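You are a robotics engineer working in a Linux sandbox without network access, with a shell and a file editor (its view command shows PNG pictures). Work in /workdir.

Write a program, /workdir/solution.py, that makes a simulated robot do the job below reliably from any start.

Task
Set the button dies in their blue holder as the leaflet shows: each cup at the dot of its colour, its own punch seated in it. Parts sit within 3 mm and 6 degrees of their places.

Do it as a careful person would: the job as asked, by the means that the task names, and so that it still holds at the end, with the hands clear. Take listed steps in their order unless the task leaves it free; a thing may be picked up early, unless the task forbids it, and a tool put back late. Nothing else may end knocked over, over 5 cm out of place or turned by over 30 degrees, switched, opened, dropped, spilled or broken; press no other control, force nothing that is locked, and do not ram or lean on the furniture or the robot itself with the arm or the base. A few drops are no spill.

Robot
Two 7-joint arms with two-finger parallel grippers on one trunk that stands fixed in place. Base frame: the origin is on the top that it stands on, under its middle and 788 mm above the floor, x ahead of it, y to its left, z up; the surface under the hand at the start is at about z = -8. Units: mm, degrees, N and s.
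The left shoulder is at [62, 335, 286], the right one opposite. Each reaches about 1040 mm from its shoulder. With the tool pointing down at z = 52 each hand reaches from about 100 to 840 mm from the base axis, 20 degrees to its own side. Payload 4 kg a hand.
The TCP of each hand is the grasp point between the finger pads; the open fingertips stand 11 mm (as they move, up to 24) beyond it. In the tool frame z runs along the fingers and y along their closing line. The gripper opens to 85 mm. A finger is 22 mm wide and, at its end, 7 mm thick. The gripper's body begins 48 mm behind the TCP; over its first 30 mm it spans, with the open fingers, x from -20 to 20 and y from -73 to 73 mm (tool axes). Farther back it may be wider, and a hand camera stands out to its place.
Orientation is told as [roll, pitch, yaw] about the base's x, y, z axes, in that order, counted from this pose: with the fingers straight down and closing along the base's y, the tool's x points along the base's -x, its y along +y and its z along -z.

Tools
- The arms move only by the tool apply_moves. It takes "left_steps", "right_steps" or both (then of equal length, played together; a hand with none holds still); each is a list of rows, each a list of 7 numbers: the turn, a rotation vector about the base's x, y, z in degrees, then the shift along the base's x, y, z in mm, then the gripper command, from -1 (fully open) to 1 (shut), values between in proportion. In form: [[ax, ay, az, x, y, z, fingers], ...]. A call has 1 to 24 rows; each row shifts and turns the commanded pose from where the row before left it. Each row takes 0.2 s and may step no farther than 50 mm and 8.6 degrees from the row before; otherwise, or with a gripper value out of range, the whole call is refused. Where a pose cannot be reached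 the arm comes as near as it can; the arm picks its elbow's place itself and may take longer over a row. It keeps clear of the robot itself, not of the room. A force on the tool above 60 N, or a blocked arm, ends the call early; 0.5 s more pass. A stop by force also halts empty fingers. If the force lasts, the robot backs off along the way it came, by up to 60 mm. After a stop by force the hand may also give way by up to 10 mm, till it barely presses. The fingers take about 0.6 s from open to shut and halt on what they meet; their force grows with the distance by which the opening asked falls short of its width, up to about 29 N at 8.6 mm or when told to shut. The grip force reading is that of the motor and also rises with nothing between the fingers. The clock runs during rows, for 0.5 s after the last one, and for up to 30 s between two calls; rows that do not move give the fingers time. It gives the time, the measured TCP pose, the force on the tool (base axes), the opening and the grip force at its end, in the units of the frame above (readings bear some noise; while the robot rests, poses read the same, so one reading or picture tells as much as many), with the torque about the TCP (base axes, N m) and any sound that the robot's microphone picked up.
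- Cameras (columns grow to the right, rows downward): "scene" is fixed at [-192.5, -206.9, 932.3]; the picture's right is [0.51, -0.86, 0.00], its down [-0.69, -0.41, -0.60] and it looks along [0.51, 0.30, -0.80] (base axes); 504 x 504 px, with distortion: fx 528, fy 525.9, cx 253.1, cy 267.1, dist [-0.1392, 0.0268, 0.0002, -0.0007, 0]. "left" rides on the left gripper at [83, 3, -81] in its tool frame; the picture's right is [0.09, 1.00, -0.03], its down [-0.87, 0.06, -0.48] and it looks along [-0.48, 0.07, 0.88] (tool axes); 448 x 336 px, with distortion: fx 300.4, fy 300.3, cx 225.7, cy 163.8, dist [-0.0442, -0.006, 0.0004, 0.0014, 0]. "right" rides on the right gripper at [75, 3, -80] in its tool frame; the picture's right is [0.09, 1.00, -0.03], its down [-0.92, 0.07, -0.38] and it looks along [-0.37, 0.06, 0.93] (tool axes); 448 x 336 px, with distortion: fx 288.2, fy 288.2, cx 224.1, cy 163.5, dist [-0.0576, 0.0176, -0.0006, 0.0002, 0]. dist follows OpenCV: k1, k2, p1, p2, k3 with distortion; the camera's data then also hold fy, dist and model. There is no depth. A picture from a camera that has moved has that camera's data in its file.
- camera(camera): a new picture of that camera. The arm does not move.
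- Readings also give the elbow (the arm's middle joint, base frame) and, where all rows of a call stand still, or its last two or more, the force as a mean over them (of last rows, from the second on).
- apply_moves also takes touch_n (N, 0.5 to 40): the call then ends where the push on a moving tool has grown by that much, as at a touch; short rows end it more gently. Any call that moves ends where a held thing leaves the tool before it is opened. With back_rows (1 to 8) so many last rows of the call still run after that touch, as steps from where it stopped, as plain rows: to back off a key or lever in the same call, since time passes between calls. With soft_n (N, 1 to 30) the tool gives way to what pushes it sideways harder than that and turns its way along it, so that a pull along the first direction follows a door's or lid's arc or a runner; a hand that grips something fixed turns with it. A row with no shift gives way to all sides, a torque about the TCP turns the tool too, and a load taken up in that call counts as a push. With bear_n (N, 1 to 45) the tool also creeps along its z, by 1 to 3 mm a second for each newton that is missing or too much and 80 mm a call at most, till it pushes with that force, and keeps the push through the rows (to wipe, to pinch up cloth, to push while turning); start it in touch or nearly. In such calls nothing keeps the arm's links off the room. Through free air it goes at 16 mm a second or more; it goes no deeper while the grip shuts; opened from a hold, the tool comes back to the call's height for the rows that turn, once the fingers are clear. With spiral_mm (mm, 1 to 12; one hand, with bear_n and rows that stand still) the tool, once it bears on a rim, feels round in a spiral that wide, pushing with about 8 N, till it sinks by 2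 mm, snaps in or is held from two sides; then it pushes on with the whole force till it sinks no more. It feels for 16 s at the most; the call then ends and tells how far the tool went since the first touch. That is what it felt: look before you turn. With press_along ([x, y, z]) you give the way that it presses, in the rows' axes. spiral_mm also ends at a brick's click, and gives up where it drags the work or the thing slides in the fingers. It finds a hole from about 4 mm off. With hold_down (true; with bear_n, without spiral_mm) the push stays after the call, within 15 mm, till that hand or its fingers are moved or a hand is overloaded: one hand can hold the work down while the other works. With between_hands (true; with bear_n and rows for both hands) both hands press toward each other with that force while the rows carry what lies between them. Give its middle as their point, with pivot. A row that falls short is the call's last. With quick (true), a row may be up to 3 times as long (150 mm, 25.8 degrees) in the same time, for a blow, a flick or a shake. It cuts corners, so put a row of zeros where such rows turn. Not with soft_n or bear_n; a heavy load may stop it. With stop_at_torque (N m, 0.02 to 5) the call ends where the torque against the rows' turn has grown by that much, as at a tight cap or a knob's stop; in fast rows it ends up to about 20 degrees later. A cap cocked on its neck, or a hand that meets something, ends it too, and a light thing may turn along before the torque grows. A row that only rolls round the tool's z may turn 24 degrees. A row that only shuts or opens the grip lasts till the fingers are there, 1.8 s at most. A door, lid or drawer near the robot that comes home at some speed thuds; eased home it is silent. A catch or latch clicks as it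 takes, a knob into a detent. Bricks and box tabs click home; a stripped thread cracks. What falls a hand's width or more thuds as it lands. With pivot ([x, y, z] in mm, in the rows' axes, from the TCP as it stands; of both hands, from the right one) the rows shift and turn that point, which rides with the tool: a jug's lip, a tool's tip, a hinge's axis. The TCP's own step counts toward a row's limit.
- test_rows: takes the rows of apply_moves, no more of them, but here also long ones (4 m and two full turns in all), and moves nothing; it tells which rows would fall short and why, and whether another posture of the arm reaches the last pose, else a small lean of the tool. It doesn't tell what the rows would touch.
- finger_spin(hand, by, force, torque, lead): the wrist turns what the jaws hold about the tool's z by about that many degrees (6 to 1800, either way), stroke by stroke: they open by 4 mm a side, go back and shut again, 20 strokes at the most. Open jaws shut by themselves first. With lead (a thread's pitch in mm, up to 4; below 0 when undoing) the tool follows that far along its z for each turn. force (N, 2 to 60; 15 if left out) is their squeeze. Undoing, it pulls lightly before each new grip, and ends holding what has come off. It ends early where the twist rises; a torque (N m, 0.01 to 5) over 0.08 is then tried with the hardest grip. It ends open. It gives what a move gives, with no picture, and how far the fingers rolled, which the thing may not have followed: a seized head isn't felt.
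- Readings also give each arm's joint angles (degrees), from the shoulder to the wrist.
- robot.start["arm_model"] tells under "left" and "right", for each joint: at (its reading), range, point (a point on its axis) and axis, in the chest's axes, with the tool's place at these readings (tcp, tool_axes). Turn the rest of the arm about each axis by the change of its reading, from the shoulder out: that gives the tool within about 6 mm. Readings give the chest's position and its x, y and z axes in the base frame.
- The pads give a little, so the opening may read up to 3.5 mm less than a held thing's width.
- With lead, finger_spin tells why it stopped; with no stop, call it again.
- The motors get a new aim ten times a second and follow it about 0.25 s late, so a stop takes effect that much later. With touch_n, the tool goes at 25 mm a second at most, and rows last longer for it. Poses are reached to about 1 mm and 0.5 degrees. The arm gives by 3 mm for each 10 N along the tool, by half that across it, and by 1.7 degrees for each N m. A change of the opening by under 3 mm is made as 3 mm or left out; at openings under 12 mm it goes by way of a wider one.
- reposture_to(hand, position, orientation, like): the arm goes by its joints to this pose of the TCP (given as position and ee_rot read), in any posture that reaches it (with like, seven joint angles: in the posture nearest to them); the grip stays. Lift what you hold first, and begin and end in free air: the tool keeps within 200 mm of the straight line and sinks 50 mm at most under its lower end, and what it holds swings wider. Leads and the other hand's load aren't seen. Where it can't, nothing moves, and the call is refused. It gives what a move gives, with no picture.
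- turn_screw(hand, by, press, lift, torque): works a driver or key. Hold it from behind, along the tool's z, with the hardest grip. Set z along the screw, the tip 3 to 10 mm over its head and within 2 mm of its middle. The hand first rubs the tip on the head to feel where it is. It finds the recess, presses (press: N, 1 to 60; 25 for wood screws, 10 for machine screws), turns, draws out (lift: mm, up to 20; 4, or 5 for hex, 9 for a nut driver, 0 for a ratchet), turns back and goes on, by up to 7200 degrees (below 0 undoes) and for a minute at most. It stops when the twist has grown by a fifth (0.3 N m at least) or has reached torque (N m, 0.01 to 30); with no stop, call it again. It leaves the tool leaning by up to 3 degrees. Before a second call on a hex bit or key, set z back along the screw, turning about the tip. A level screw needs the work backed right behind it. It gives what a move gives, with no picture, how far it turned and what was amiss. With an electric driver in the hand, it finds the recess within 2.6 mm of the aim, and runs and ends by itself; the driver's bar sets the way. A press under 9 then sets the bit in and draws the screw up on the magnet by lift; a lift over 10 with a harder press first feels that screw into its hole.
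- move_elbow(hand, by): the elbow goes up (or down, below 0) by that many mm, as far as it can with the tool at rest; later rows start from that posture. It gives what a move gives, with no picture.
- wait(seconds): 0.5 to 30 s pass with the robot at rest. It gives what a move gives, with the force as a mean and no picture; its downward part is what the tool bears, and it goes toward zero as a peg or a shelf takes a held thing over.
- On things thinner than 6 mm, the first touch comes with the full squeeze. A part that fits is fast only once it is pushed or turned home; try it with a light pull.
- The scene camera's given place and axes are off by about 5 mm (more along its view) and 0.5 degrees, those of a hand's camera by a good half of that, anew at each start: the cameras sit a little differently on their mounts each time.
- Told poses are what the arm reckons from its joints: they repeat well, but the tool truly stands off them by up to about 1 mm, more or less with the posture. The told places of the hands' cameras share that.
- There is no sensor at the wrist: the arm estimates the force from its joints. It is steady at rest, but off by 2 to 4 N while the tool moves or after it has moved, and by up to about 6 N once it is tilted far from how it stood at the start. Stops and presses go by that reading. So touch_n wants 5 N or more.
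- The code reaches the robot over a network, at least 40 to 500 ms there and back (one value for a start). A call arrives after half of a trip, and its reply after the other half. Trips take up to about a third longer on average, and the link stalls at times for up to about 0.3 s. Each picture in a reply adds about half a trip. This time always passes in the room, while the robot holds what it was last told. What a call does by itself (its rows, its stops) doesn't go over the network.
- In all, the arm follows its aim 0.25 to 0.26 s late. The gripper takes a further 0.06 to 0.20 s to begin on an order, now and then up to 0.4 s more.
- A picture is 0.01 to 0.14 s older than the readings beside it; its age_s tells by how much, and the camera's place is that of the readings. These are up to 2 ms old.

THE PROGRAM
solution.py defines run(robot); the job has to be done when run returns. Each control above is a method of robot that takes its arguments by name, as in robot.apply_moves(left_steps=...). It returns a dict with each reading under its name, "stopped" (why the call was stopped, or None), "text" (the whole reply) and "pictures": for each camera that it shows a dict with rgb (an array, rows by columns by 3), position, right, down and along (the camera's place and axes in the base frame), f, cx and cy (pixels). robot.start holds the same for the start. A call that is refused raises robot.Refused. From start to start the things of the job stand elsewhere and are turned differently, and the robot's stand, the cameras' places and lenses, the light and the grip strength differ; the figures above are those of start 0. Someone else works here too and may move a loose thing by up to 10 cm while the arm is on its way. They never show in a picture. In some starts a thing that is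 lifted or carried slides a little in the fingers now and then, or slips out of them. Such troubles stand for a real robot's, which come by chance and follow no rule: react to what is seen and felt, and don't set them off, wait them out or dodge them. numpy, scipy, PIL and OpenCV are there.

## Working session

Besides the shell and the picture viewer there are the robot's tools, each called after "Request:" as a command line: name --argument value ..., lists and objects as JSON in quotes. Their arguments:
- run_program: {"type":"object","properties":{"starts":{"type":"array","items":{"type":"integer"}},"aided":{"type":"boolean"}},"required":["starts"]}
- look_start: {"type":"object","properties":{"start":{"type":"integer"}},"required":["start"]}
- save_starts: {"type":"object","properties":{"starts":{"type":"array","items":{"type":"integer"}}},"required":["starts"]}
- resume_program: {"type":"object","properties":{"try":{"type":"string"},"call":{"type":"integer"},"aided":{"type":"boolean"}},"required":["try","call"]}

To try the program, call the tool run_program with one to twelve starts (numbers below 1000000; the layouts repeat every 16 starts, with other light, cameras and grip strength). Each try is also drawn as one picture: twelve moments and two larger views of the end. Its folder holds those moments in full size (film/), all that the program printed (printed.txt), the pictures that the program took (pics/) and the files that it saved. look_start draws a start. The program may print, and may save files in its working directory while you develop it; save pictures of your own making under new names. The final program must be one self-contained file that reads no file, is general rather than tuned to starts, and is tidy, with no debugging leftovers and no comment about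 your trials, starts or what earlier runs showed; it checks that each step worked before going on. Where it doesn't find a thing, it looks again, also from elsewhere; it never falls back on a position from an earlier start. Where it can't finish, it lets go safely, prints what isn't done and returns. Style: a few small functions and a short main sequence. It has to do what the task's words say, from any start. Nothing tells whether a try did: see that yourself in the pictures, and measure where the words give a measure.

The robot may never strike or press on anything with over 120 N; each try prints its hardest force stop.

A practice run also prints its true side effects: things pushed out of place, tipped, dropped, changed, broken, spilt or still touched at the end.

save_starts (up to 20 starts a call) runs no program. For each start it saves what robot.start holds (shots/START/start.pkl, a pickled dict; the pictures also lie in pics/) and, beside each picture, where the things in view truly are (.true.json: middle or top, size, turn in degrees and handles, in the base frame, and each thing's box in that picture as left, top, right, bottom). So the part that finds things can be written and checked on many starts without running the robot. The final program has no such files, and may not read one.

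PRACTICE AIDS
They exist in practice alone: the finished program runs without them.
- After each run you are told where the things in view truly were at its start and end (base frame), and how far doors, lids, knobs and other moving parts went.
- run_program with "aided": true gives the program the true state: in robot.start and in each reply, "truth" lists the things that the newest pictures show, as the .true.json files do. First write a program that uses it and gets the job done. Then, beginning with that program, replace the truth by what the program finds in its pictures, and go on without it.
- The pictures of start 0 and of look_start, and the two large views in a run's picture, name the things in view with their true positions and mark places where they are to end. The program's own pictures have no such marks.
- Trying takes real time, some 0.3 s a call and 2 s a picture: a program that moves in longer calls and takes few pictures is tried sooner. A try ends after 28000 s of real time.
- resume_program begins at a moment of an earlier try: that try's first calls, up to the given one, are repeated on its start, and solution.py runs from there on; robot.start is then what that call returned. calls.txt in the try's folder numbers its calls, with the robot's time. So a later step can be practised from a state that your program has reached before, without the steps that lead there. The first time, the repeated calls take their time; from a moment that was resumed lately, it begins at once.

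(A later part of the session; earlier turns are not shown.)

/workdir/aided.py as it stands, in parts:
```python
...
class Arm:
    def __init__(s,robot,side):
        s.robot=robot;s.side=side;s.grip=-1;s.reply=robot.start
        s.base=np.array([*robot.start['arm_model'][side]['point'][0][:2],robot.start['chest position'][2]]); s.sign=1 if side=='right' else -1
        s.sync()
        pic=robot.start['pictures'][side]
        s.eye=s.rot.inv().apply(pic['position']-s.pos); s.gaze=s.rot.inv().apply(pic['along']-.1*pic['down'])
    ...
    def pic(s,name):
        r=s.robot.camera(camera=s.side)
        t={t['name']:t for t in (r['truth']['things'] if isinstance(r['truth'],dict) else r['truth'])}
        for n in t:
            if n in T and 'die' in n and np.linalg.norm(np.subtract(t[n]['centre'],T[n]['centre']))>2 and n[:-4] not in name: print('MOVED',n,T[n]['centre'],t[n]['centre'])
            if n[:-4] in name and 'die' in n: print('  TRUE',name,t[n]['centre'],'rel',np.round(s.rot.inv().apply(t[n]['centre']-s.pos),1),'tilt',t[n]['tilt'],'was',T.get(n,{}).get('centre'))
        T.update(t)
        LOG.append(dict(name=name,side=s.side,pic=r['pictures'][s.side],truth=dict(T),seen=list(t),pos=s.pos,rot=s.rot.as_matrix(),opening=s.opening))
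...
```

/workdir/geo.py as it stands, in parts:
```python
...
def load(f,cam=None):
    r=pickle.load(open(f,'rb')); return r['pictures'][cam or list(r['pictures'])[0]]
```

```bash
cd /workdir; cat > vis.py <<'E'
from functools import cache
from itertools import permutations, product

import cv2
import numpy as np
from scipy.optimize import least_squares, linear_sum_assignment
from scipy.spatial.transform import Rotation as Rot

UP = np.array([0.0, 0.0, 1.0])
DOT_SPAN, DOT_RADIUS = 201.8, 4.55


def norm(v):
    return np.linalg.norm(v, axis=-1)


def unit(v):
    return v / (norm(v)[..., None] + 1e-9)


def heading(degrees):
    a = np.radians(degrees)
    return np.stack([np.cos(a), np.sin(a), 0 * a], -1)


def bearing(v):
    return np.degrees(np.arctan2(v[1], v[0]))


def grid(reach, step):
    """Level offsets on a square grid."""
    x, y = np.mgrid[-reach:reach + step / 2:step, -reach:reach + step / 2:step]
    return np.stack([x, y, 0 * x], -1)


def climb(score, start, steps, rounds=6):
    """Pattern search for the highest score near start."""
    best = np.array(start, float)
    moves = np.array(list(product(*[(0, -s, s) if s else (0,) for s in steps])))
    while rounds:
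        values = score(best + moves)
        best += moves[values.argmax()]
        if values.max() < values[0] + 1e-3:
            moves, rounds = moves / 2, rounds - 1
    return best, values.max()


class View:
    """One picture, freed of distortion, with its camera and its edge maps."""

    def __init__(self, pic, mount_error):
        self.lens = np.array([[pic["f"], 0, pic["cx"]], [0, pic.get("fy", pic["f"]), pic["cy"]], [0, 0, 1]])
        self.size = pic["rgb"].shape[1::-1]
        maps = cv2.initUndistortRectifyMap(self.lens, np.array(pic.get("dist", np.zeros(5))), None, self.lens, self.size, cv2.CV_32F)
        self.rgb = cv2.remap(pic["rgb"], *maps, cv2.INTER_CUBIC, borderMode=cv2.BORDER_REPLICATE).astype("f4")
        self.told = np.array(pic["position"]), Rot.from_matrix(np.c_[pic["right"], pic["down"], pic["along"]])
        self.correct(mount_error)
        soft = cv2.GaussianBlur(np.sqrt(self.rgb + 8), (0, 0), 0.7)
        gx, gy = cv2.Scharr(soft, -1, 1, 0) / 32, cv2.Scharr(soft, -1, 0, 1) / 32
        field = np.dstack([(gy * gy - gx * gx).sum(2), (-2 * gx * gy).sum(2)])
        strength = np.sqrt(norm(field)) + 1e-6
        field /= (strength * (cv2.dilate(strength, np.ones((5, 5))) + 0.15))[..., None]
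        self.edges = [cv2.GaussianBlur(field, (0, 0), s) - 0.5 * cv2.GaussianBlur(field, (0, 0), s + 2.5) for s in (0.5, 1.5)]

    def correct(self, mount_error):
        position, axes = self.told
        self.position = position + axes.apply(mount_error[:3])
        self.matrix = (axes * Rot.from_rotvec(mount_error[3:], degrees=True)).as_matrix() @ self.lens.T
        return self

    def pixels(self, points):
        h = (points - self.position) @ self.matrix
        return h[..., :2] / np.maximum(h[..., 2:], 1)

    def shows(self, points, margin=0):
        px = self.pixels(points)
        return ((px > margin) & (px < np.subtract(self.size, margin + 1))).all(-1)

    def sample(self, image, points):
        return cv2.remap(image, self.pixels(points).astype("f4"), None, cv2.INTER_LINEAR)

    def edge_fit(self, points, tangents, coarse=False):
        """How clearly an edge runs along each tangent at each point."""
        d = unit(self.pixels(points + tangents) - self.pixels(points))
        e = self.sample(self.edges[coarse], points)
        return e[..., 0] * (d[..., 0] ** 2 - d[..., 1] ** 2) + e[..., 1] * 2 * d[..., 0] * d[..., 1]


def fit_dot(view, centre, radius=DOT_RADIUS, reach=3):
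    """The dot's middle in the plane of the guess, and how clearly it shows."""
    ring = heading(np.arange(0, 360, 10))

    def score(centres):
        return view.edge_fit(centres[:, None] + radius * ring, np.cross(UP, ring)).mean(1)

    tries = centre + grid(reach, 0.5).reshape(-1, 3)
    return climb(score, tries[score(tries).argmax()], (0.3, 0.3, 0), 4)


def find_labels(view, centre, reach):
    """Dots on white labels in the level plane through centre: their places, the labels' ways, and scores."""
    points = centre + grid(reach, 1.0)
    plan = np.sqrt(view.sample(view.rgb, points).min(2))
    ways, scores = heading(np.arange(0, 360, 10)), []
    for way in ways:
        u, v = grid(26, 1.0) @ way, grid(26, 1.0) @ np.cross(UP, way)
        label = (abs(u + 7.7) < 14.5) & (abs(v) < 6.5) & (np.hypot(u, v) > DOT_RADIUS)
        digits = (abs(u + 14) < 5.5) & (abs(v) < 3.5)
        mask = (abs(u + 7.7) < 19) & (abs(v) < 10)
        template = cv2.GaussianBlur((label - 0.35 * digits).astype("f4"), (0, 0), 1)
        scores.append(cv2.matchTemplate(plan, template, cv2.TM_CCOEFF_NORMED, mask=mask.astype("f4")))
    spread = cv2.blur(plan ** 2, (15, 15)) - cv2.blur(plan, (15, 15)) ** 2
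    scores = np.pad(np.nan_to_num(scores, posinf=0), ((0, 0), (26, 26), (26, 26))) * (spread > 0.5)
    best = scores.max(0)
    peaks = (best == cv2.dilate(best, np.ones((31, 31)))) & (best > 0.6) & view.shows(points, 8)
    return points[peaks], ways[scores.argmax(0)[peaks]], best[peaks]


def find_dots(view, centre):
    """The holder's row of five dots, or None."""
    dots, ways, scores = find_labels(view, centre, 280)
    rows = []
    for a, b in permutations(range(len(dots)), 2):
        span = dots[b] - dots[a]
        if abs(norm(span) / DOT_SPAN - 1) < 0.15:
            gaps = norm(np.linspace(dots[a], dots[b], 5)[:, None] - dots)
            row = gaps.argmin(1)
            if gaps.min(1).max() < 10 and (ways[row] @ unit(span)).min() > 0.9:
                rows.append(row)
    if not rows:
        return None
    return np.array([fit_dot(view, d)[0] for d in dots[max(rows, key=lambda row: scores[row].sum())]])


def calibrate(views, dots):
    """Fit the camera's mounting error and the dots' places to several views of the dots."""
    sights = []
    for view in views:
        labels = find_labels(view, dots[2], 150)[0]
        for i, dot in enumerate(dots):
            for label in labels[norm(labels - dot) < 20]:
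                place, score = fit_dot(view, label)
                if score > 0.35:
                    sights.append((view, i, view.pixels(place)))

    def misfit(x):
        for view in views:
            view.correct(x[:6])
        errors = [view.pixels(np.r_[x[7 + 2 * i:9 + 2 * i], x[6]]) - px for view, i, px in sights]
        return np.r_[np.ravel(errors) / 0.5, x[:3] / 3, x[3:6] / 0.3]

    fit = least_squares(misfit, np.r_[np.zeros(6), dots[0, 2], dots[:, :2].ravel()], loss="soft_l1")
    return fit.x[:6], np.c_[fit.x[7:].reshape(5, 2), np.full(5, fit.x[6])], len(sights), np.abs(fit.fun[:-6]).max() * .5
E
cat > t3.py <<'E'
from vis import *
import pickle,glob,time
np.set_printoptions(suppress=True,precision=2,linewidth=170)
CAL={}
for f in sorted(glob.glob('runs/00[67]*/log.pkl')):
    L=pickle.load(open(f,'rb'))
    for side in ('right','left'):
        t0=time.time()
        E=[e for e in L if e['side']==side and e['name'] in('find','cal')]
        V=[View(e['pic'],np.zeros(6)) for e in E]
        d=find_dots(V[0],np.array([270,40,40.]))
        if d is None: print(f,side,'NOT FOUND');continue
        fix,d,n,err=calibrate(V,d);h=E[0]['truth']['die holder'];s=norm(d[4]-d[0])/DOT_SPAN
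        ey=unit(d[4]-d[0]);ex=np.cross(ey,UP);CAL[f,side]=fix,d
        o=''
        if side=='right':
            o=np.median([(fit_dot(v,q+s*(28.8*ex-7.7*ey),5.7*s)[0]-fit_dot(v,q)[0])@np.c_[ex,ey]/s for v in V[1:] for q in d],0)
        print(f[5:17],side[0],fix,n,'%.2f'%err,'s %.3f L %.1f'%(s,h['size'][0]/s),'z %.1f'%(d[0,2]-h['centre'][2]-11.3*s),(d.mean(0)-h['centre'])@np.c_[ex,ey]/s,o,'%.1fs'%(time.time()-t0))
pickle.dump(CAL,open('cal.pkl','wb'))
E
python3 t3.py
```

```text
006_start2/l r [ 0.01 -0.61 -1.06  0.05 -0.13  0.15] 26 1.58 s 1.045 L 262.1 z -0.7 [-24.33  10.89] [28.8  -7.42] 7.3s
006_start2/l l [-1.75  2.76 -2.13 -0.14 -0.31  0.34] 25 0.41 s 1.046 L 262.0 z 1.1 [-24.33  12.14]  7.2s
006_start8/l r [ 1.59 -0.72  4.01 -0.15 -0.18 -0.09] 26 0.54 s 1.016 L 261.8 z 0.3 [-24.47  11.46] [28.68 -7.36] 7.2s
006_start8/l l [ 2.47 -3.97 -0.24  0.13  0.14 -0.16] 26 0.45 s 1.015 L 262.1 z -0.6 [-24.87  12.21]  7.0s
007_start18/ r [ 2.98 -1.92 -1.99 -0.13 -0.04 -0.07] 26 0.42 s 1.048 L 261.6 z -0.2 [-24.61  11.67] [28.79 -7.38] 7.2s
007_start18/ l [-0.12  0.45 -2.01 -0.11  0.17 -0.17] 25 0.41 s 1.046 L 262.0 z -1.0 [-24.6   11.34]  7.1s
007_start19/ r [ 0.28  2.92 -1.06 -0.31  0.17  0.06] 25 0.49 s 1.040 L 261.6 z 0.3 [-25.39  10.94] [28.76 -7.39] 7.3s
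007_start19/ l [2.17 0.7  2.84 0.18 0.19 0.15] 26 0.35 s 1.041 L 261.4 z -0.1 [-24.67  11.77]  7.4s
007_start20/ r [1.08 1.49 0.89 0.14 0.06 0.43] 26 0.40 s 1.043 L 260.8 z 0.4 [-24.62  10.89] [28.77 -7.41] 7.4s
007_start20/ l [ 0.56 -0.52  0.59 -0.07  0.05  0.36] 27 0.34 s 1.039 L 261.7 z -0.6 [-24.65  11.09]  6.9s
007_start21/ r [-1.8  -0.75 -5.35 -0.1  -0.15  0.15] 28 0.46 s 1.012 L 261.0 z 0.2 [-23.69  12.11] [28.75 -7.38] 7.2s
007_start21/ l [-1.24  0.87  6.02 -0.28  0.22  0.04] 25 0.37 s 1.009 L 261.6 z 0.3 [-24.18  11.66]  7.1s
007_start25/ r [ 1.26  0.04 -0.34 -0.02 -0.2   0.23] 25 0.35 s 1.009 L 262.7 z 0.3 [-24.67  11.32] [28.8  -7.48] 7.4s
007_start25/ l [-1.99  2.4  -1.54 -0.07  0.01 -0.03] 27 2.77 s 1.011 L 262.2 z 1.1 [-25.2  11.4]  7.2s
007_start26/ r [ 2.47  1.05 -1.78 -0.03  0.44  0.11] 25 0.83 s 0.995 L 261.2 z 0.1 [-24.47  10.81] [28.76 -7.37] 7.1s
007_start26/ l [-3.48  2.71  6.31 -0.29  0.2   0.15] 24 0.75 s 0.995 L 261.4 z 0.0 [-24.41  10.87]  7.2s
007_start27/ r [ 2.32 -1.85 -0.6   0.03  0.13 -0.27] 26 0.33 s 1.022 L 261.4 z 0.0 [-24.24  11.45] [28.77 -7.47] 7.3s
007_start27/ l [ 2.93  0.23 -0.1  -0.02  0.25 -0.04] 26 0.18 s 1.021 L 261.5 z -0.1 [-24.1   11.25]  7.5s
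007_start28/ r [ 1.12  1.71  0.57  0.11  0.28 -0.03] 28 1.31 s 1.003 L 261.3 z -0.0 [-24.12  10.84] [28.8  -7.28] 7.4s
007_start28/ l [-1.82 -0.65  1.79 -0.21  0.32  0.5 ] 26 0.77 s 1.000 L 262.0 z 0.3 [-24.51  10.75]  7.2s
```

```bash
cd /workdir; cat >> vis.py <<'E'


class Shape:
    """A die's outline. Its place is the middle of its body's upper face, its axis points up from there."""

    def __init__(self, kind, colour, scale):
        self.kind, self.colour = kind, colour
        r = RADII[colour]
        if kind == "cup":
            solids, band = [(r, -19, 0), (5.2, -34, -19)], (-17.3, -8.3)
            rings = [(r, 0, 2), (r - 3.3, 0, 1), (r, -19, 0.5), (5.2, -34, 1)]
        else:
            solids, band = [(r, -13.5, 0), (5.6, 0, 15), (r - 4.3, -22, -13.5)], (-11.3, -2.3)
            rings = [(r, 0, 2), (5.6, 15, 2), (r, -13.5, 0.5), (r - 4.3, -22, 1)]
        self.solids, self.band, self.radius = scale * np.array(solids), scale * np.array(band), scale * r
        self.rings = rings
RADII = {"red": 11.3, "yellow": 12.8, "green": 14.7, "blue": 16.55, "black": 18.9}
E
cat > t4.py <<'E'
from vis import *
import pickle,glob,re,collections
np.set_printoptions(suppress=True,precision=2,linewidth=170)
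CAL=pickle.load(open('cal.pkl','rb'));C=collections.defaultdict(list);G=collections.defaultdict(list)
ring=heading(np.arange(0,360,10.));tan=np.cross(UP,ring)
for f in sorted(glob.glob('runs/00[67]*/log.pkl')):
    L=pickle.load(open(f,'rb'))
    for side,kind in (('right','cup'),('left','punch')):
        fix,d=CAL[f,side];s=norm(d[4]-d[0])/DOT_SPAN;ey=unit(d[4]-d[0]);ex=np.cross(ey,UP)
        V=[View(e['pic'],fix) for e in L if e['side']==side and e['name']=='cal']
        white=np.median([np.percentile(v.sample(v.rgb,d[1:4,None]+6.5*s*ring).reshape(-1,3),70,axis=0) for v in V],0);white/=white.mean()
        C['white'].append(white)
        for i,c in enumerate(['black','blue','green','yellow','red']): C['dot',c].append(np.median([v.sample(v.rgb,d[None,i:i+1])[0,0] for v in V],0)/white)
        for e in L:
            if e['side']!=side or not e['name'].startswith('pre'):continue
            n=e['name'][4:];c=n.split()[0];t=e['truth'][n+' die']
            if t['tilt']>5:continue
            v=View(e['pic'],fix);p=np.array(t['centre'])+UP*s*(17 if kind=='cup' else 3.5)
            def sc(X,R=ring,T=tan): return v.edge_fit(X[:,None,:3]+X[:,None,3:]*R,T).mean(1)
            q,_=fit_dot(v,p,RADII[c]*s,2);x,val=climb(sc,[*q,RADII[c]*s],(.3,.3,0,.2));G['r',kind,c].append(x[3]/s);G['err',kind].append(norm(x[:3]-p));p=x[:3];r=x[3]
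            near=ring@unit((v.position-p)*[1,1,0])>.5
            zs=np.arange(-22,0,.5);G['zprof',kind].append(sc(np.c_[p+zs[:,None]*UP*s,0*zs+r],ring[near],tan[near]))
            if kind=='cup':
                rs=np.arange(1.5,6,.25);G['rprof'].append(rs[sc(np.c_[p+0*rs[:,None],r-rs*s]).argmax()])
            else:
                X=np.array([[*(p+UP*z*s),a*s] for z in np.arange(12,19,.25) for a in np.arange(3.5,7,.2)]);b=X[sc(X).argmax()];G['tipz'].append((b[2]-p[2])/s);G['tipr'].append(b[3]/s)
                C['tip',c].append(v.sample(v.rgb,b[None,None,:3])[0,0]/white)
            C[kind,c].append(np.median(v.sample(v.rgb,(p+r*ring[near]-UP*s*(13 if kind=='cup' else 6.8))[None])[0],0)/white)
for k,v in G.items():
    if k[0]=='zprof': print(k,' '.join('%.1f:%.2f'%(z,a) for z,a in zip(zs,np.mean(v,0))))
    else: print(k,np.percentile(v,[10,50,90]))
print(np.array(C.pop('white')).T)
for k,v in sorted(C.items(),key=lambda kv:kv[0][::-1]):
    h=cv2.cvtColor(np.array(v,'f4')[None],cv2.COLOR_RGB2HSV)[0];h[:,0]=(h[:,0]+40)%360-40
    print(k,'H',np.percentile(h[:,0],[0,50,100]).round(),'S',np.percentile(h[:,1],[0,50,100]),'V',np.percentile(h[:,2],[0,50,100]).round())
E
python3 t4.py
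```

```text
('r', 'cup', 'black') [18.82 19.06 19.26]
('err', 'cup') [0.25 0.57 1.1 ]
('zprof', 'cup') -22.0:0.06 -21.5:0.09 -21.0:0.11 -20.5:0.15 -20.0:0.19 -19.5:0.23 -19.0:0.27 -18.5:0.30 -18.0:0.34 -17.5:0.37 -17.0:0.40 -16.5:0.41 -16.0:0.41 -15.5:0.39 -15.0:0.35 -14.5:0.29 -14.0:0.22 -13.5:0.15 -13.0:0.08 -12.5:0.02 -12.0:-0.01 -11.5:-0.02 -11.0:0.00 -10.5:0.05 -10.0:0.12 -9.5:0.19 -9.0:0.26 -8.5:0.30 -8.0:0.32 -7.5:0.31 -7.0:0.28 -6.5:0.22 -6.0:0.16 -5.5:0.11 -5.0:0.07 -4.5:0.05 -4.0:0.05 -3.5:0.08 -3.0:0.13 -2.5:0.21 -2.0:0.29 -1.5:0.38 -1.0:0.46 -0.5:0.51
rprof [2.75 3.25 3.75]
('r', 'cup', 'blue') [16.61 16.74 16.88]
('r', 'cup', 'green') [14.71 14.89 15.09]
('r', 'cup', 'yellow') [12.75 12.9  13.04]
('r', 'cup', 'red') [11.42 11.54 11.68]
('r', 'punch', 'red') [11.43 11.61 11.64]
('err', 'punch') [0.28 0.65 1.36]
('zprof', 'punch') -22.0:0.21 -21.5:0.20 -21.0:0.19 -20.5:0.17 -20.0:0.16 -19.5:0.15 -19.0:0.14 -18.5:0.13 -18.0:0.13 -17.5:0.13 -17.0:0.13 -16.5:0.14 -16.0:0.15 -15.5:0.17 -15.0:0.20 -14.5:0.22 -14.0:0.25 -13.5:0.28 -13.0:0.30 -12.5:0.32 -12.0:0.33 -11.5:0.34 -11.0:0.33 -10.5:0.31 -10.0:0.28 -9.5:0.23 -9.0:0.19 -8.5:0.13 -8.0:0.08 -7.5:0.04 -7.0:0.02 -6.5:0.01 -6.0:0.02 -5.5:0.05 -5.0:0.09 -4.5:0.14 -4.0:0.21 -3.5:0.27 -3.0:0.34 -2.5:0.40 -2.0:0.46 -1.5:0.51 -1.0:0.54 -0.5:0.57
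tipz [15.25 16.12 16.93]
tipr [4.1 4.3 4.5]
('r', 'punch', 'yellow') [12.72 12.82 12.86]
('r', 'punch', 'green') [14.76 14.88 14.93]
('r', 'punch', 'blue') [16.64 16.71 16.8 ]
('r', 'punch', 'black') [19.03 19.15 19.19]
[[1.05 1.02 0.97 1.04 1.06 1.01 1.05 1.05 1.01 1.   1.01 1.03 1.06 1.07 1.04 1.04 1.01 1.07 1.03 1.08]
 [0.97 1.02 0.99 1.02 1.01 1.04 0.97 1.   0.99 1.03 1.03 1.02 0.99 1.02 1.02 1.05 1.02 0.98 1.   0.96]
 [0.99 0.97 1.04 0.94 0.93 0.95 0.99 0.95 1.   0.97 0.96 0.95 0.96 0.9  0.94 0.91 0.96 0.95 0.97 0.96]]
('cup', 'black') H [ 70.  82. 102.] S [0.45 0.55 0.7 ] V [ 5. 11. 21.]
('dot', 'black') H [-11.  19.  50.] S [0.   0.14 0.33] V [ 0. 34. 61.]
('punch', 'black') H [ 83. 102. 126.] S [0.11 0.37 0.57] V [ 20.  33. 104.]
('tip', 'black') H [-25.  35. 313.] S [0.02 0.07 0.14] V [33. 56. 84.]
('cup', 'blue') H [190. 200. 211.] S [0.35 0.53 0.65] V [19. 29. 46.]
('dot', 'blue') H [215. 219. 224.] S [0.41 0.58 0.66] V [120. 152. 196.]
('punch', 'blue') H [191. 204. 210.] S [0.46 0.55 0.7 ] V [31. 45. 63.]
('tip', 'blue') H [215. 220. 223.] S [0.57 0.61 0.71] V [133. 145. 182.]
('cup', 'green') H [ 89.  97. 115.] S [0.44 0.6  0.7 ] V [26. 38. 97.]
('dot', 'green') H [112. 119. 124.] S [0.34 0.42 0.48] V [ 99. 134. 176.]
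('punch', 'green') H [104. 114. 121.] S [0.48 0.52 0.6 ] V [34. 44. 61.]
('tip', 'green') H [115. 119. 128.] S [0.37 0.42 0.49] V [107. 125. 164.]
('cup', 'red') H [ 3. 11. 18.] S [0.7  0.85 0.97] V [32. 56. 73.]
('dot', 'red') H [-6.  0.  4.] S [0.   0.73 0.83] V [  0. 154. 199.]
('punch', 'red') H [ 8. 13. 22.] S [0.61 0.72 0.8 ] V [38. 49. 78.]
('tip', 'red') H [-8. -1.  9.] S [0.62 0.78 0.85] V [109. 153. 192.]
('cup', 'yellow') H [37. 41. 45.] S [0.67 0.74 0.84] V [ 63.  94. 126.]
('dot', 'yellow') H [48. 52. 55.] S [0.5  0.59 0.75] V [183. 220. 241.]
('punch', 'yellow') H [44. 47. 53.] S [0.56 0.61 0.71] V [ 73.  90. 120.]
('tip', 'yellow') H [44. 51. 56.] S [0.55 0.6  0.79] V [171. 214. 230.]
```

```bash
cd /workdir && ls && cat aided.py
```

```text
aided.py
cal.pkl
fix0.npy
geo.py
lib.py
pics
runs
shots
solution.py
start0
t1.py
t2.py
t3.py
t4.py
tr.py
up.py
v
vis.py
import numpy as np, pickle
from scipy.spatial.transform import Rotation as Rot
UP=np.array([0,0,1.])
def turn(yaw,lean=(0,0)):
    return Rot.from_rotvec([lean[0],lean[1],0],degrees=True)*Rot.from_euler('z',yaw,degrees=True)
def heading(a): return np.array([np.cos(np.radians(a)),np.sin(np.radians(a)),0])
def bearing(v): return np.degrees(np.arctan2(v[1],v[0]))
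LOG=[];T={}
class Arm:
    def __init__(s,robot,side):
        s.robot=robot;s.side=side;s.grip=-1;s.reply=robot.start
        s.base=np.array([*robot.start['arm_model'][side]['point'][0][:2],robot.start['chest position'][2]]); s.sign=1 if side=='right' else -1
        s.sync()
        pic=robot.start['pictures'][side]
        s.eye=s.rot.inv().apply(pic['position']-s.pos); s.gaze=s.rot.inv().apply(pic['along']-.1*pic['down'])
    pos=property(lambda s:np.array(s.reply[s.side+'_position'],float))
    rot=property(lambda s:Rot.from_euler('xyz',s.reply[s.side+'_ee_rot'],degrees=True))
    opening=property(lambda s:s.reply[s.side+'_opening'])
    def sync(s): s.aim=(s.pos,s.rot)
    def angles(s,p,rot):
        lean=Rot.align_vectors([rot.apply(UP)],[UP])[0]; az=bearing(p-s.base)
        return np.array([az+((lean.inv()*rot).as_rotvec(degrees=True)[2]-az)%360,*lean.as_rotvec(degrees=True)[:2]])
    def rows(s,poses,step=45,deg=7.5):
        out=[];a=s.aim
        for b in poses:
            u,v=s.angles(*a),s.angles(*b);d=b[0]-a[0]
            n=int(max(np.linalg.norm(d)/step,np.linalg.norm(v-u)/deg))+1
            A=Rot.concatenate([turn(w[0],w[1:]) for w in np.linspace(u,v,n+1)])
            out+=[[*map(float,w),*map(float,d/n),s.grip] for w in (A[1:]*A[:-1].inv()).as_rotvec(degrees=True)];a=b
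        return out
    def say(s,t=''):
        r=s.reply;k=s.side
        print(t,k[0],'t',r['clock'],'p',r[k+'_position'],r[k+'_ee_rot'],'F',r[k+'_force'],'o',r[k+'_opening'],r[k+'_gripper_force'],'J',[int(j) for j in r[k+'_joint angles']],r['stopped'] or '',[l for l in r['text'].split('\n') if 'sound' in l or 'short' in l or 'heard' in l] or '')
    def go(s,p,rot=None,step=45,**kw):
        goal=(np.array(p,float),s.aim[1] if rot is None else rot);rows=s.rows([goal],step)
        for i in range(0,len(rows),24):
            s.reply=s.robot.apply_moves(**{s.side+'_steps':rows[i:i+24]},**kw)
            if s.reply['stopped']:break
        s.aim=goal
        ok=not s.reply['stopped'] and np.linalg.norm(s.pos-goal[0])<2.5 and (s.rot*goal[1].inv()).magnitude()<.03
        if not ok: s.sync()
        s.say(('go %s' if ok else 'SHORT %s')%np.round(p,1))
        if not ok and not s.reply['stopped']: print(s.reply['text'][:300].replace('\n',' | '),[k for k in s.reply if 'left' not in k and 'right' not in k])
        return ok
    def jaw(s,mm):
        s.grip=float(np.clip(1-2*mm/85,-1,1)); s.reply=s.robot.apply_moves(**{s.side+'_steps':[[0]*6+[s.grip]]}); s.say('jaw %s'%mm)
    def pic(s,name):
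        r=s.robot.camera(camera=s.side)
        t={t['name']:t for t in (r['truth']['things'] if isinstance(r['truth'],dict) else r['truth'])}
        for n in t:
            if n in T and 'die' in n and np.linalg.norm(np.subtract(t[n]['centre'],T[n]['centre']))>2 and n[:-4] not in name: print('MOVED',n,T[n]['centre'],t[n]['centre'])
            if n[:-4] in name and 'die' in n: print('  TRUE',name,t[n]['centre'],'rel',np.round(s.rot.inv().apply(t[n]['centre']-s.pos),1),'tilt',t[n]['tilt'],'was',T.get(n,{}).get('centre'))
        T.update(t)
        LOG.append(dict(name=name,side=s.side,pic=r['pictures'][s.side],truth=dict(T),seen=list(t),pos=s.pos,rot=s.rot.as_matrix(),opening=s.opening))
    def look(s,name,target,yaw,dist,lean=(0,0)):
        for extra in (0,5,-5,10,-10,15,-15,20,-20,25,-25,30):
            rot=turn(yaw,np.array(lean)-extra*heading(bearing(target-s.base)+90)[:2])
            p=target-rot.apply(s.eye+dist*s.gaze)
            if 270<np.linalg.norm(p+310*rot.apply(UP)-s.base)<690:break
        s.go(p,rot);s.pic(name)
    def spheres(s,w):
        half=[(x,w/2+3.5,z,3.5) for x in (-7.5,0,7.5) for z in (20,11)]+[(0,w/2+6,-8,11),(0,w/2+14,-28,16),(0,53,-65,20),(55,30,-165,25)]
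        pts=half+[(x,-y,z,r) for x,y,z,r in half]+[(0,0,-68,20),(0,0,-120,42),(0,0,-180,45),(0,0,-245,45),(0,0,-310,50)]
        pts=np.array(pts,float)*[-1,1,-1,1]
        return np.vstack([pts,[*(s.eye-12*s.gaze),28]])
    def grasp_rot(s,p,yaw0,H,ex):
        c=[];S=s.spheres((1-s.grip)*85/2)
        O=[[*t['centre'][:2],t['foot_top_z'][1],t['size'][0]/2] for n,t in T.items() if n.endswith(' die') and np.linalg.norm(t['centre'][:2]-p[:2])>5]
        O=np.array(O+[[60,330,700,65],[60,-330,700,65],[0,0,700,60]])
        for dy in range(-165,166,15):
            for tilt in range(-25,26,5):
                yaw=yaw0+s.sign*dy;rot=turn(yaw,tilt*heading(yaw+90)[:2]);q=tcp(p,rot)
                reach=np.linalg.norm(q+55*UP+310*rot.apply(UP)-s.base)
                if not 260<reach<705 or abs((yaw-bearing(p-s.base))%360-180)>150: continue
                P=q+rot.apply(S[:,:3])
                d=np.stack([np.linalg.norm(P[:,None,:2]-O[:,:2],axis=2)-O[:,3],P[:,None,2]-O[:,2]])
                gap=min(8,(np.linalg.norm(d.clip(0),axis=0).min(1)-S[:,3]).min(),((P-H-100*ex+45*UP)@(.5*UP-.866*ex)-S[:,3]).min())
                c.append((abs(dy)/30+abs(tilt)/5-gap,len(c),rot,dy,tilt,gap))
        for k in sorted(c)[:25]:
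            q=tcp(p,k[2])
            r=s.robot.test_rows(**{s.side+'_steps':s.rows([(q+60*UP,k[2]),(q,k[2])],2000,45)})
            print('test',k[3:],r['text'][:100])
            if 'short' not in r['text']: break
        return k[2]
def tcp(low,rot):
    b=rot.apply(UP)
    return low+UP*(8*b[2]+11*np.hypot(*b[:2]))+15.8*b
def job(robot):
    L=Arm(robot,'left');R=Arm(robot,'right')
    park=lambda a:a.go([330,-a.sign*540,420],turn(a.sign*270))
    L.go([330,560,420],turn(180))
    for A,kind in ((R,'cup'),(L,'punch')):
        if A is L: A.go([320,150,330],turn(60))
        A.look('find',np.array([270,40,40.]),0,330)
        h=T['die holder'];H=np.array([*h['centre'][:2],h['foot_top_z'][1]]);y0=h['yaw']+90;sc=h['size'][0]/261;ex,ey=heading(y0),heading(y0+90)
        side=y0-90*A.sign
        A.look('cal',H+40*ey,y0,230,-15*ex[:2]);A.look('cal',H-40*ey,y0,230,15*ex[:2])
        A.look('cal',H+70*ex,side,230);A.look('cal',H-70*ex,side,230);A.look('cal',H,side,150)
        C=H+A.sign*220*ey
        A.look('survey',C,side,250);A.look('survey',C,y0,250);A.look('survey',C-A.sign*70*ey,y0-45*A.sign,250)
        for col,al in zip(['black','blue','green','yellow','red'][::A.sign],[-99.3,-45.4,5.6,54.8,102.1][::A.sign]):
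            n=f'{col} {kind}';deep=sc*(19 if kind=='cup' else 15)-2.5
            for attempt in range(3):
                t=T[n+' die'];w=t['size'][0] if kind=='cup' else 11
                top=lambda:np.array([*T[n+' die']['centre'][:2],T[n+' die']['foot_top_z'][1]])-deep*UP
                A.grip=1-2*(w+18)/85
                for k in range(3):
                    p=top();rot=A.grasp_rot(p,side,H,ex);q=tcp(p,rot);A.go([*q[:2],H[2]+(80 if kind=='cup' else 100)],rot);A.pic('pre '+n)
                    if np.linalg.norm(top()-p)<2:break
                    print('MOVED',n,p,top())
                if T[n+' die']['tilt']>10: print('LYING',T[n+' die']);A.look('lying '+n,p,y0,200);break
                A.go(q+25*UP);A.go(q,step=5,touch_n=8);A.jaw(0);off=rot.inv().apply(A.pos-p)
                zc=H[2]+(75 if kind=='cup' else 88)
                A.go([*q[:2],zc],step=15)
                h=T['die holder'];H=np.array([*h['centre'][:2],h['foot_top_z'][1]]);y0=h['yaw']+90;ex,ey=heading(y0),heading(y0+90)
                seat=H+sc*(4.5*ex+al*ey+(19 if kind=='cup' else 47.5)*UP)-deep*UP
                rot=turn(side-A.angles(p,rot)[0])*rot;seat+=rot.apply(off)
                if A.opening>w-4 and not A.reply['stopped']: A.go([*seat[:2],zc],rot,step=20)
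                if A.opening<w-4 or A.reply['stopped']:
                    print('LOST',n,A.reply['text'][:300].replace('\n','|'));A.robot.wait(seconds=1);A.pic('lost '+n);A.jaw(85);A.go([*A.pos[:2],zc+20]);A.look('lost '+n,np.array([*A.pos[:2],30]),y0,250);continue
                A.pic('hover '+n)
                A.go(seat-3*UP,step=2.5,touch_n=6)
                print('TOUCH',n,np.round(A.pos-seat,1))
                if A.pos[2]-seat[2]>3:
                    A.reply=robot.apply_moves(**{A.side+'_steps':[[0]*6+[1]]*2},bear_n=8,spiral_mm=6,press_along=[0,0,-1]);A.sync();A.say('spiral');print('SPIRAL',n,np.round(A.pos-seat,1))
                A.jaw(w+14);A.go([*A.aim[0][:2],zc+15]);A.pic('done '+n);break
        A.grip=-1;A.look('end',H,y0,250)
        A.go([320,-A.sign*150,330],turn(-60*A.sign));A.go([330,-A.sign*540,420],turn(-90*A.sign))
def run(robot):
    T.update({t['name']:t for t in (robot.start['truth']['things'] if isinstance(robot.start['truth'],dict) else robot.start['truth'])})
    import sys;sys.stdout=open('out.txt','w',1)
    try: job(robot)
    finally: pickle.dump(LOG,open('log.pkl','wb'))
```

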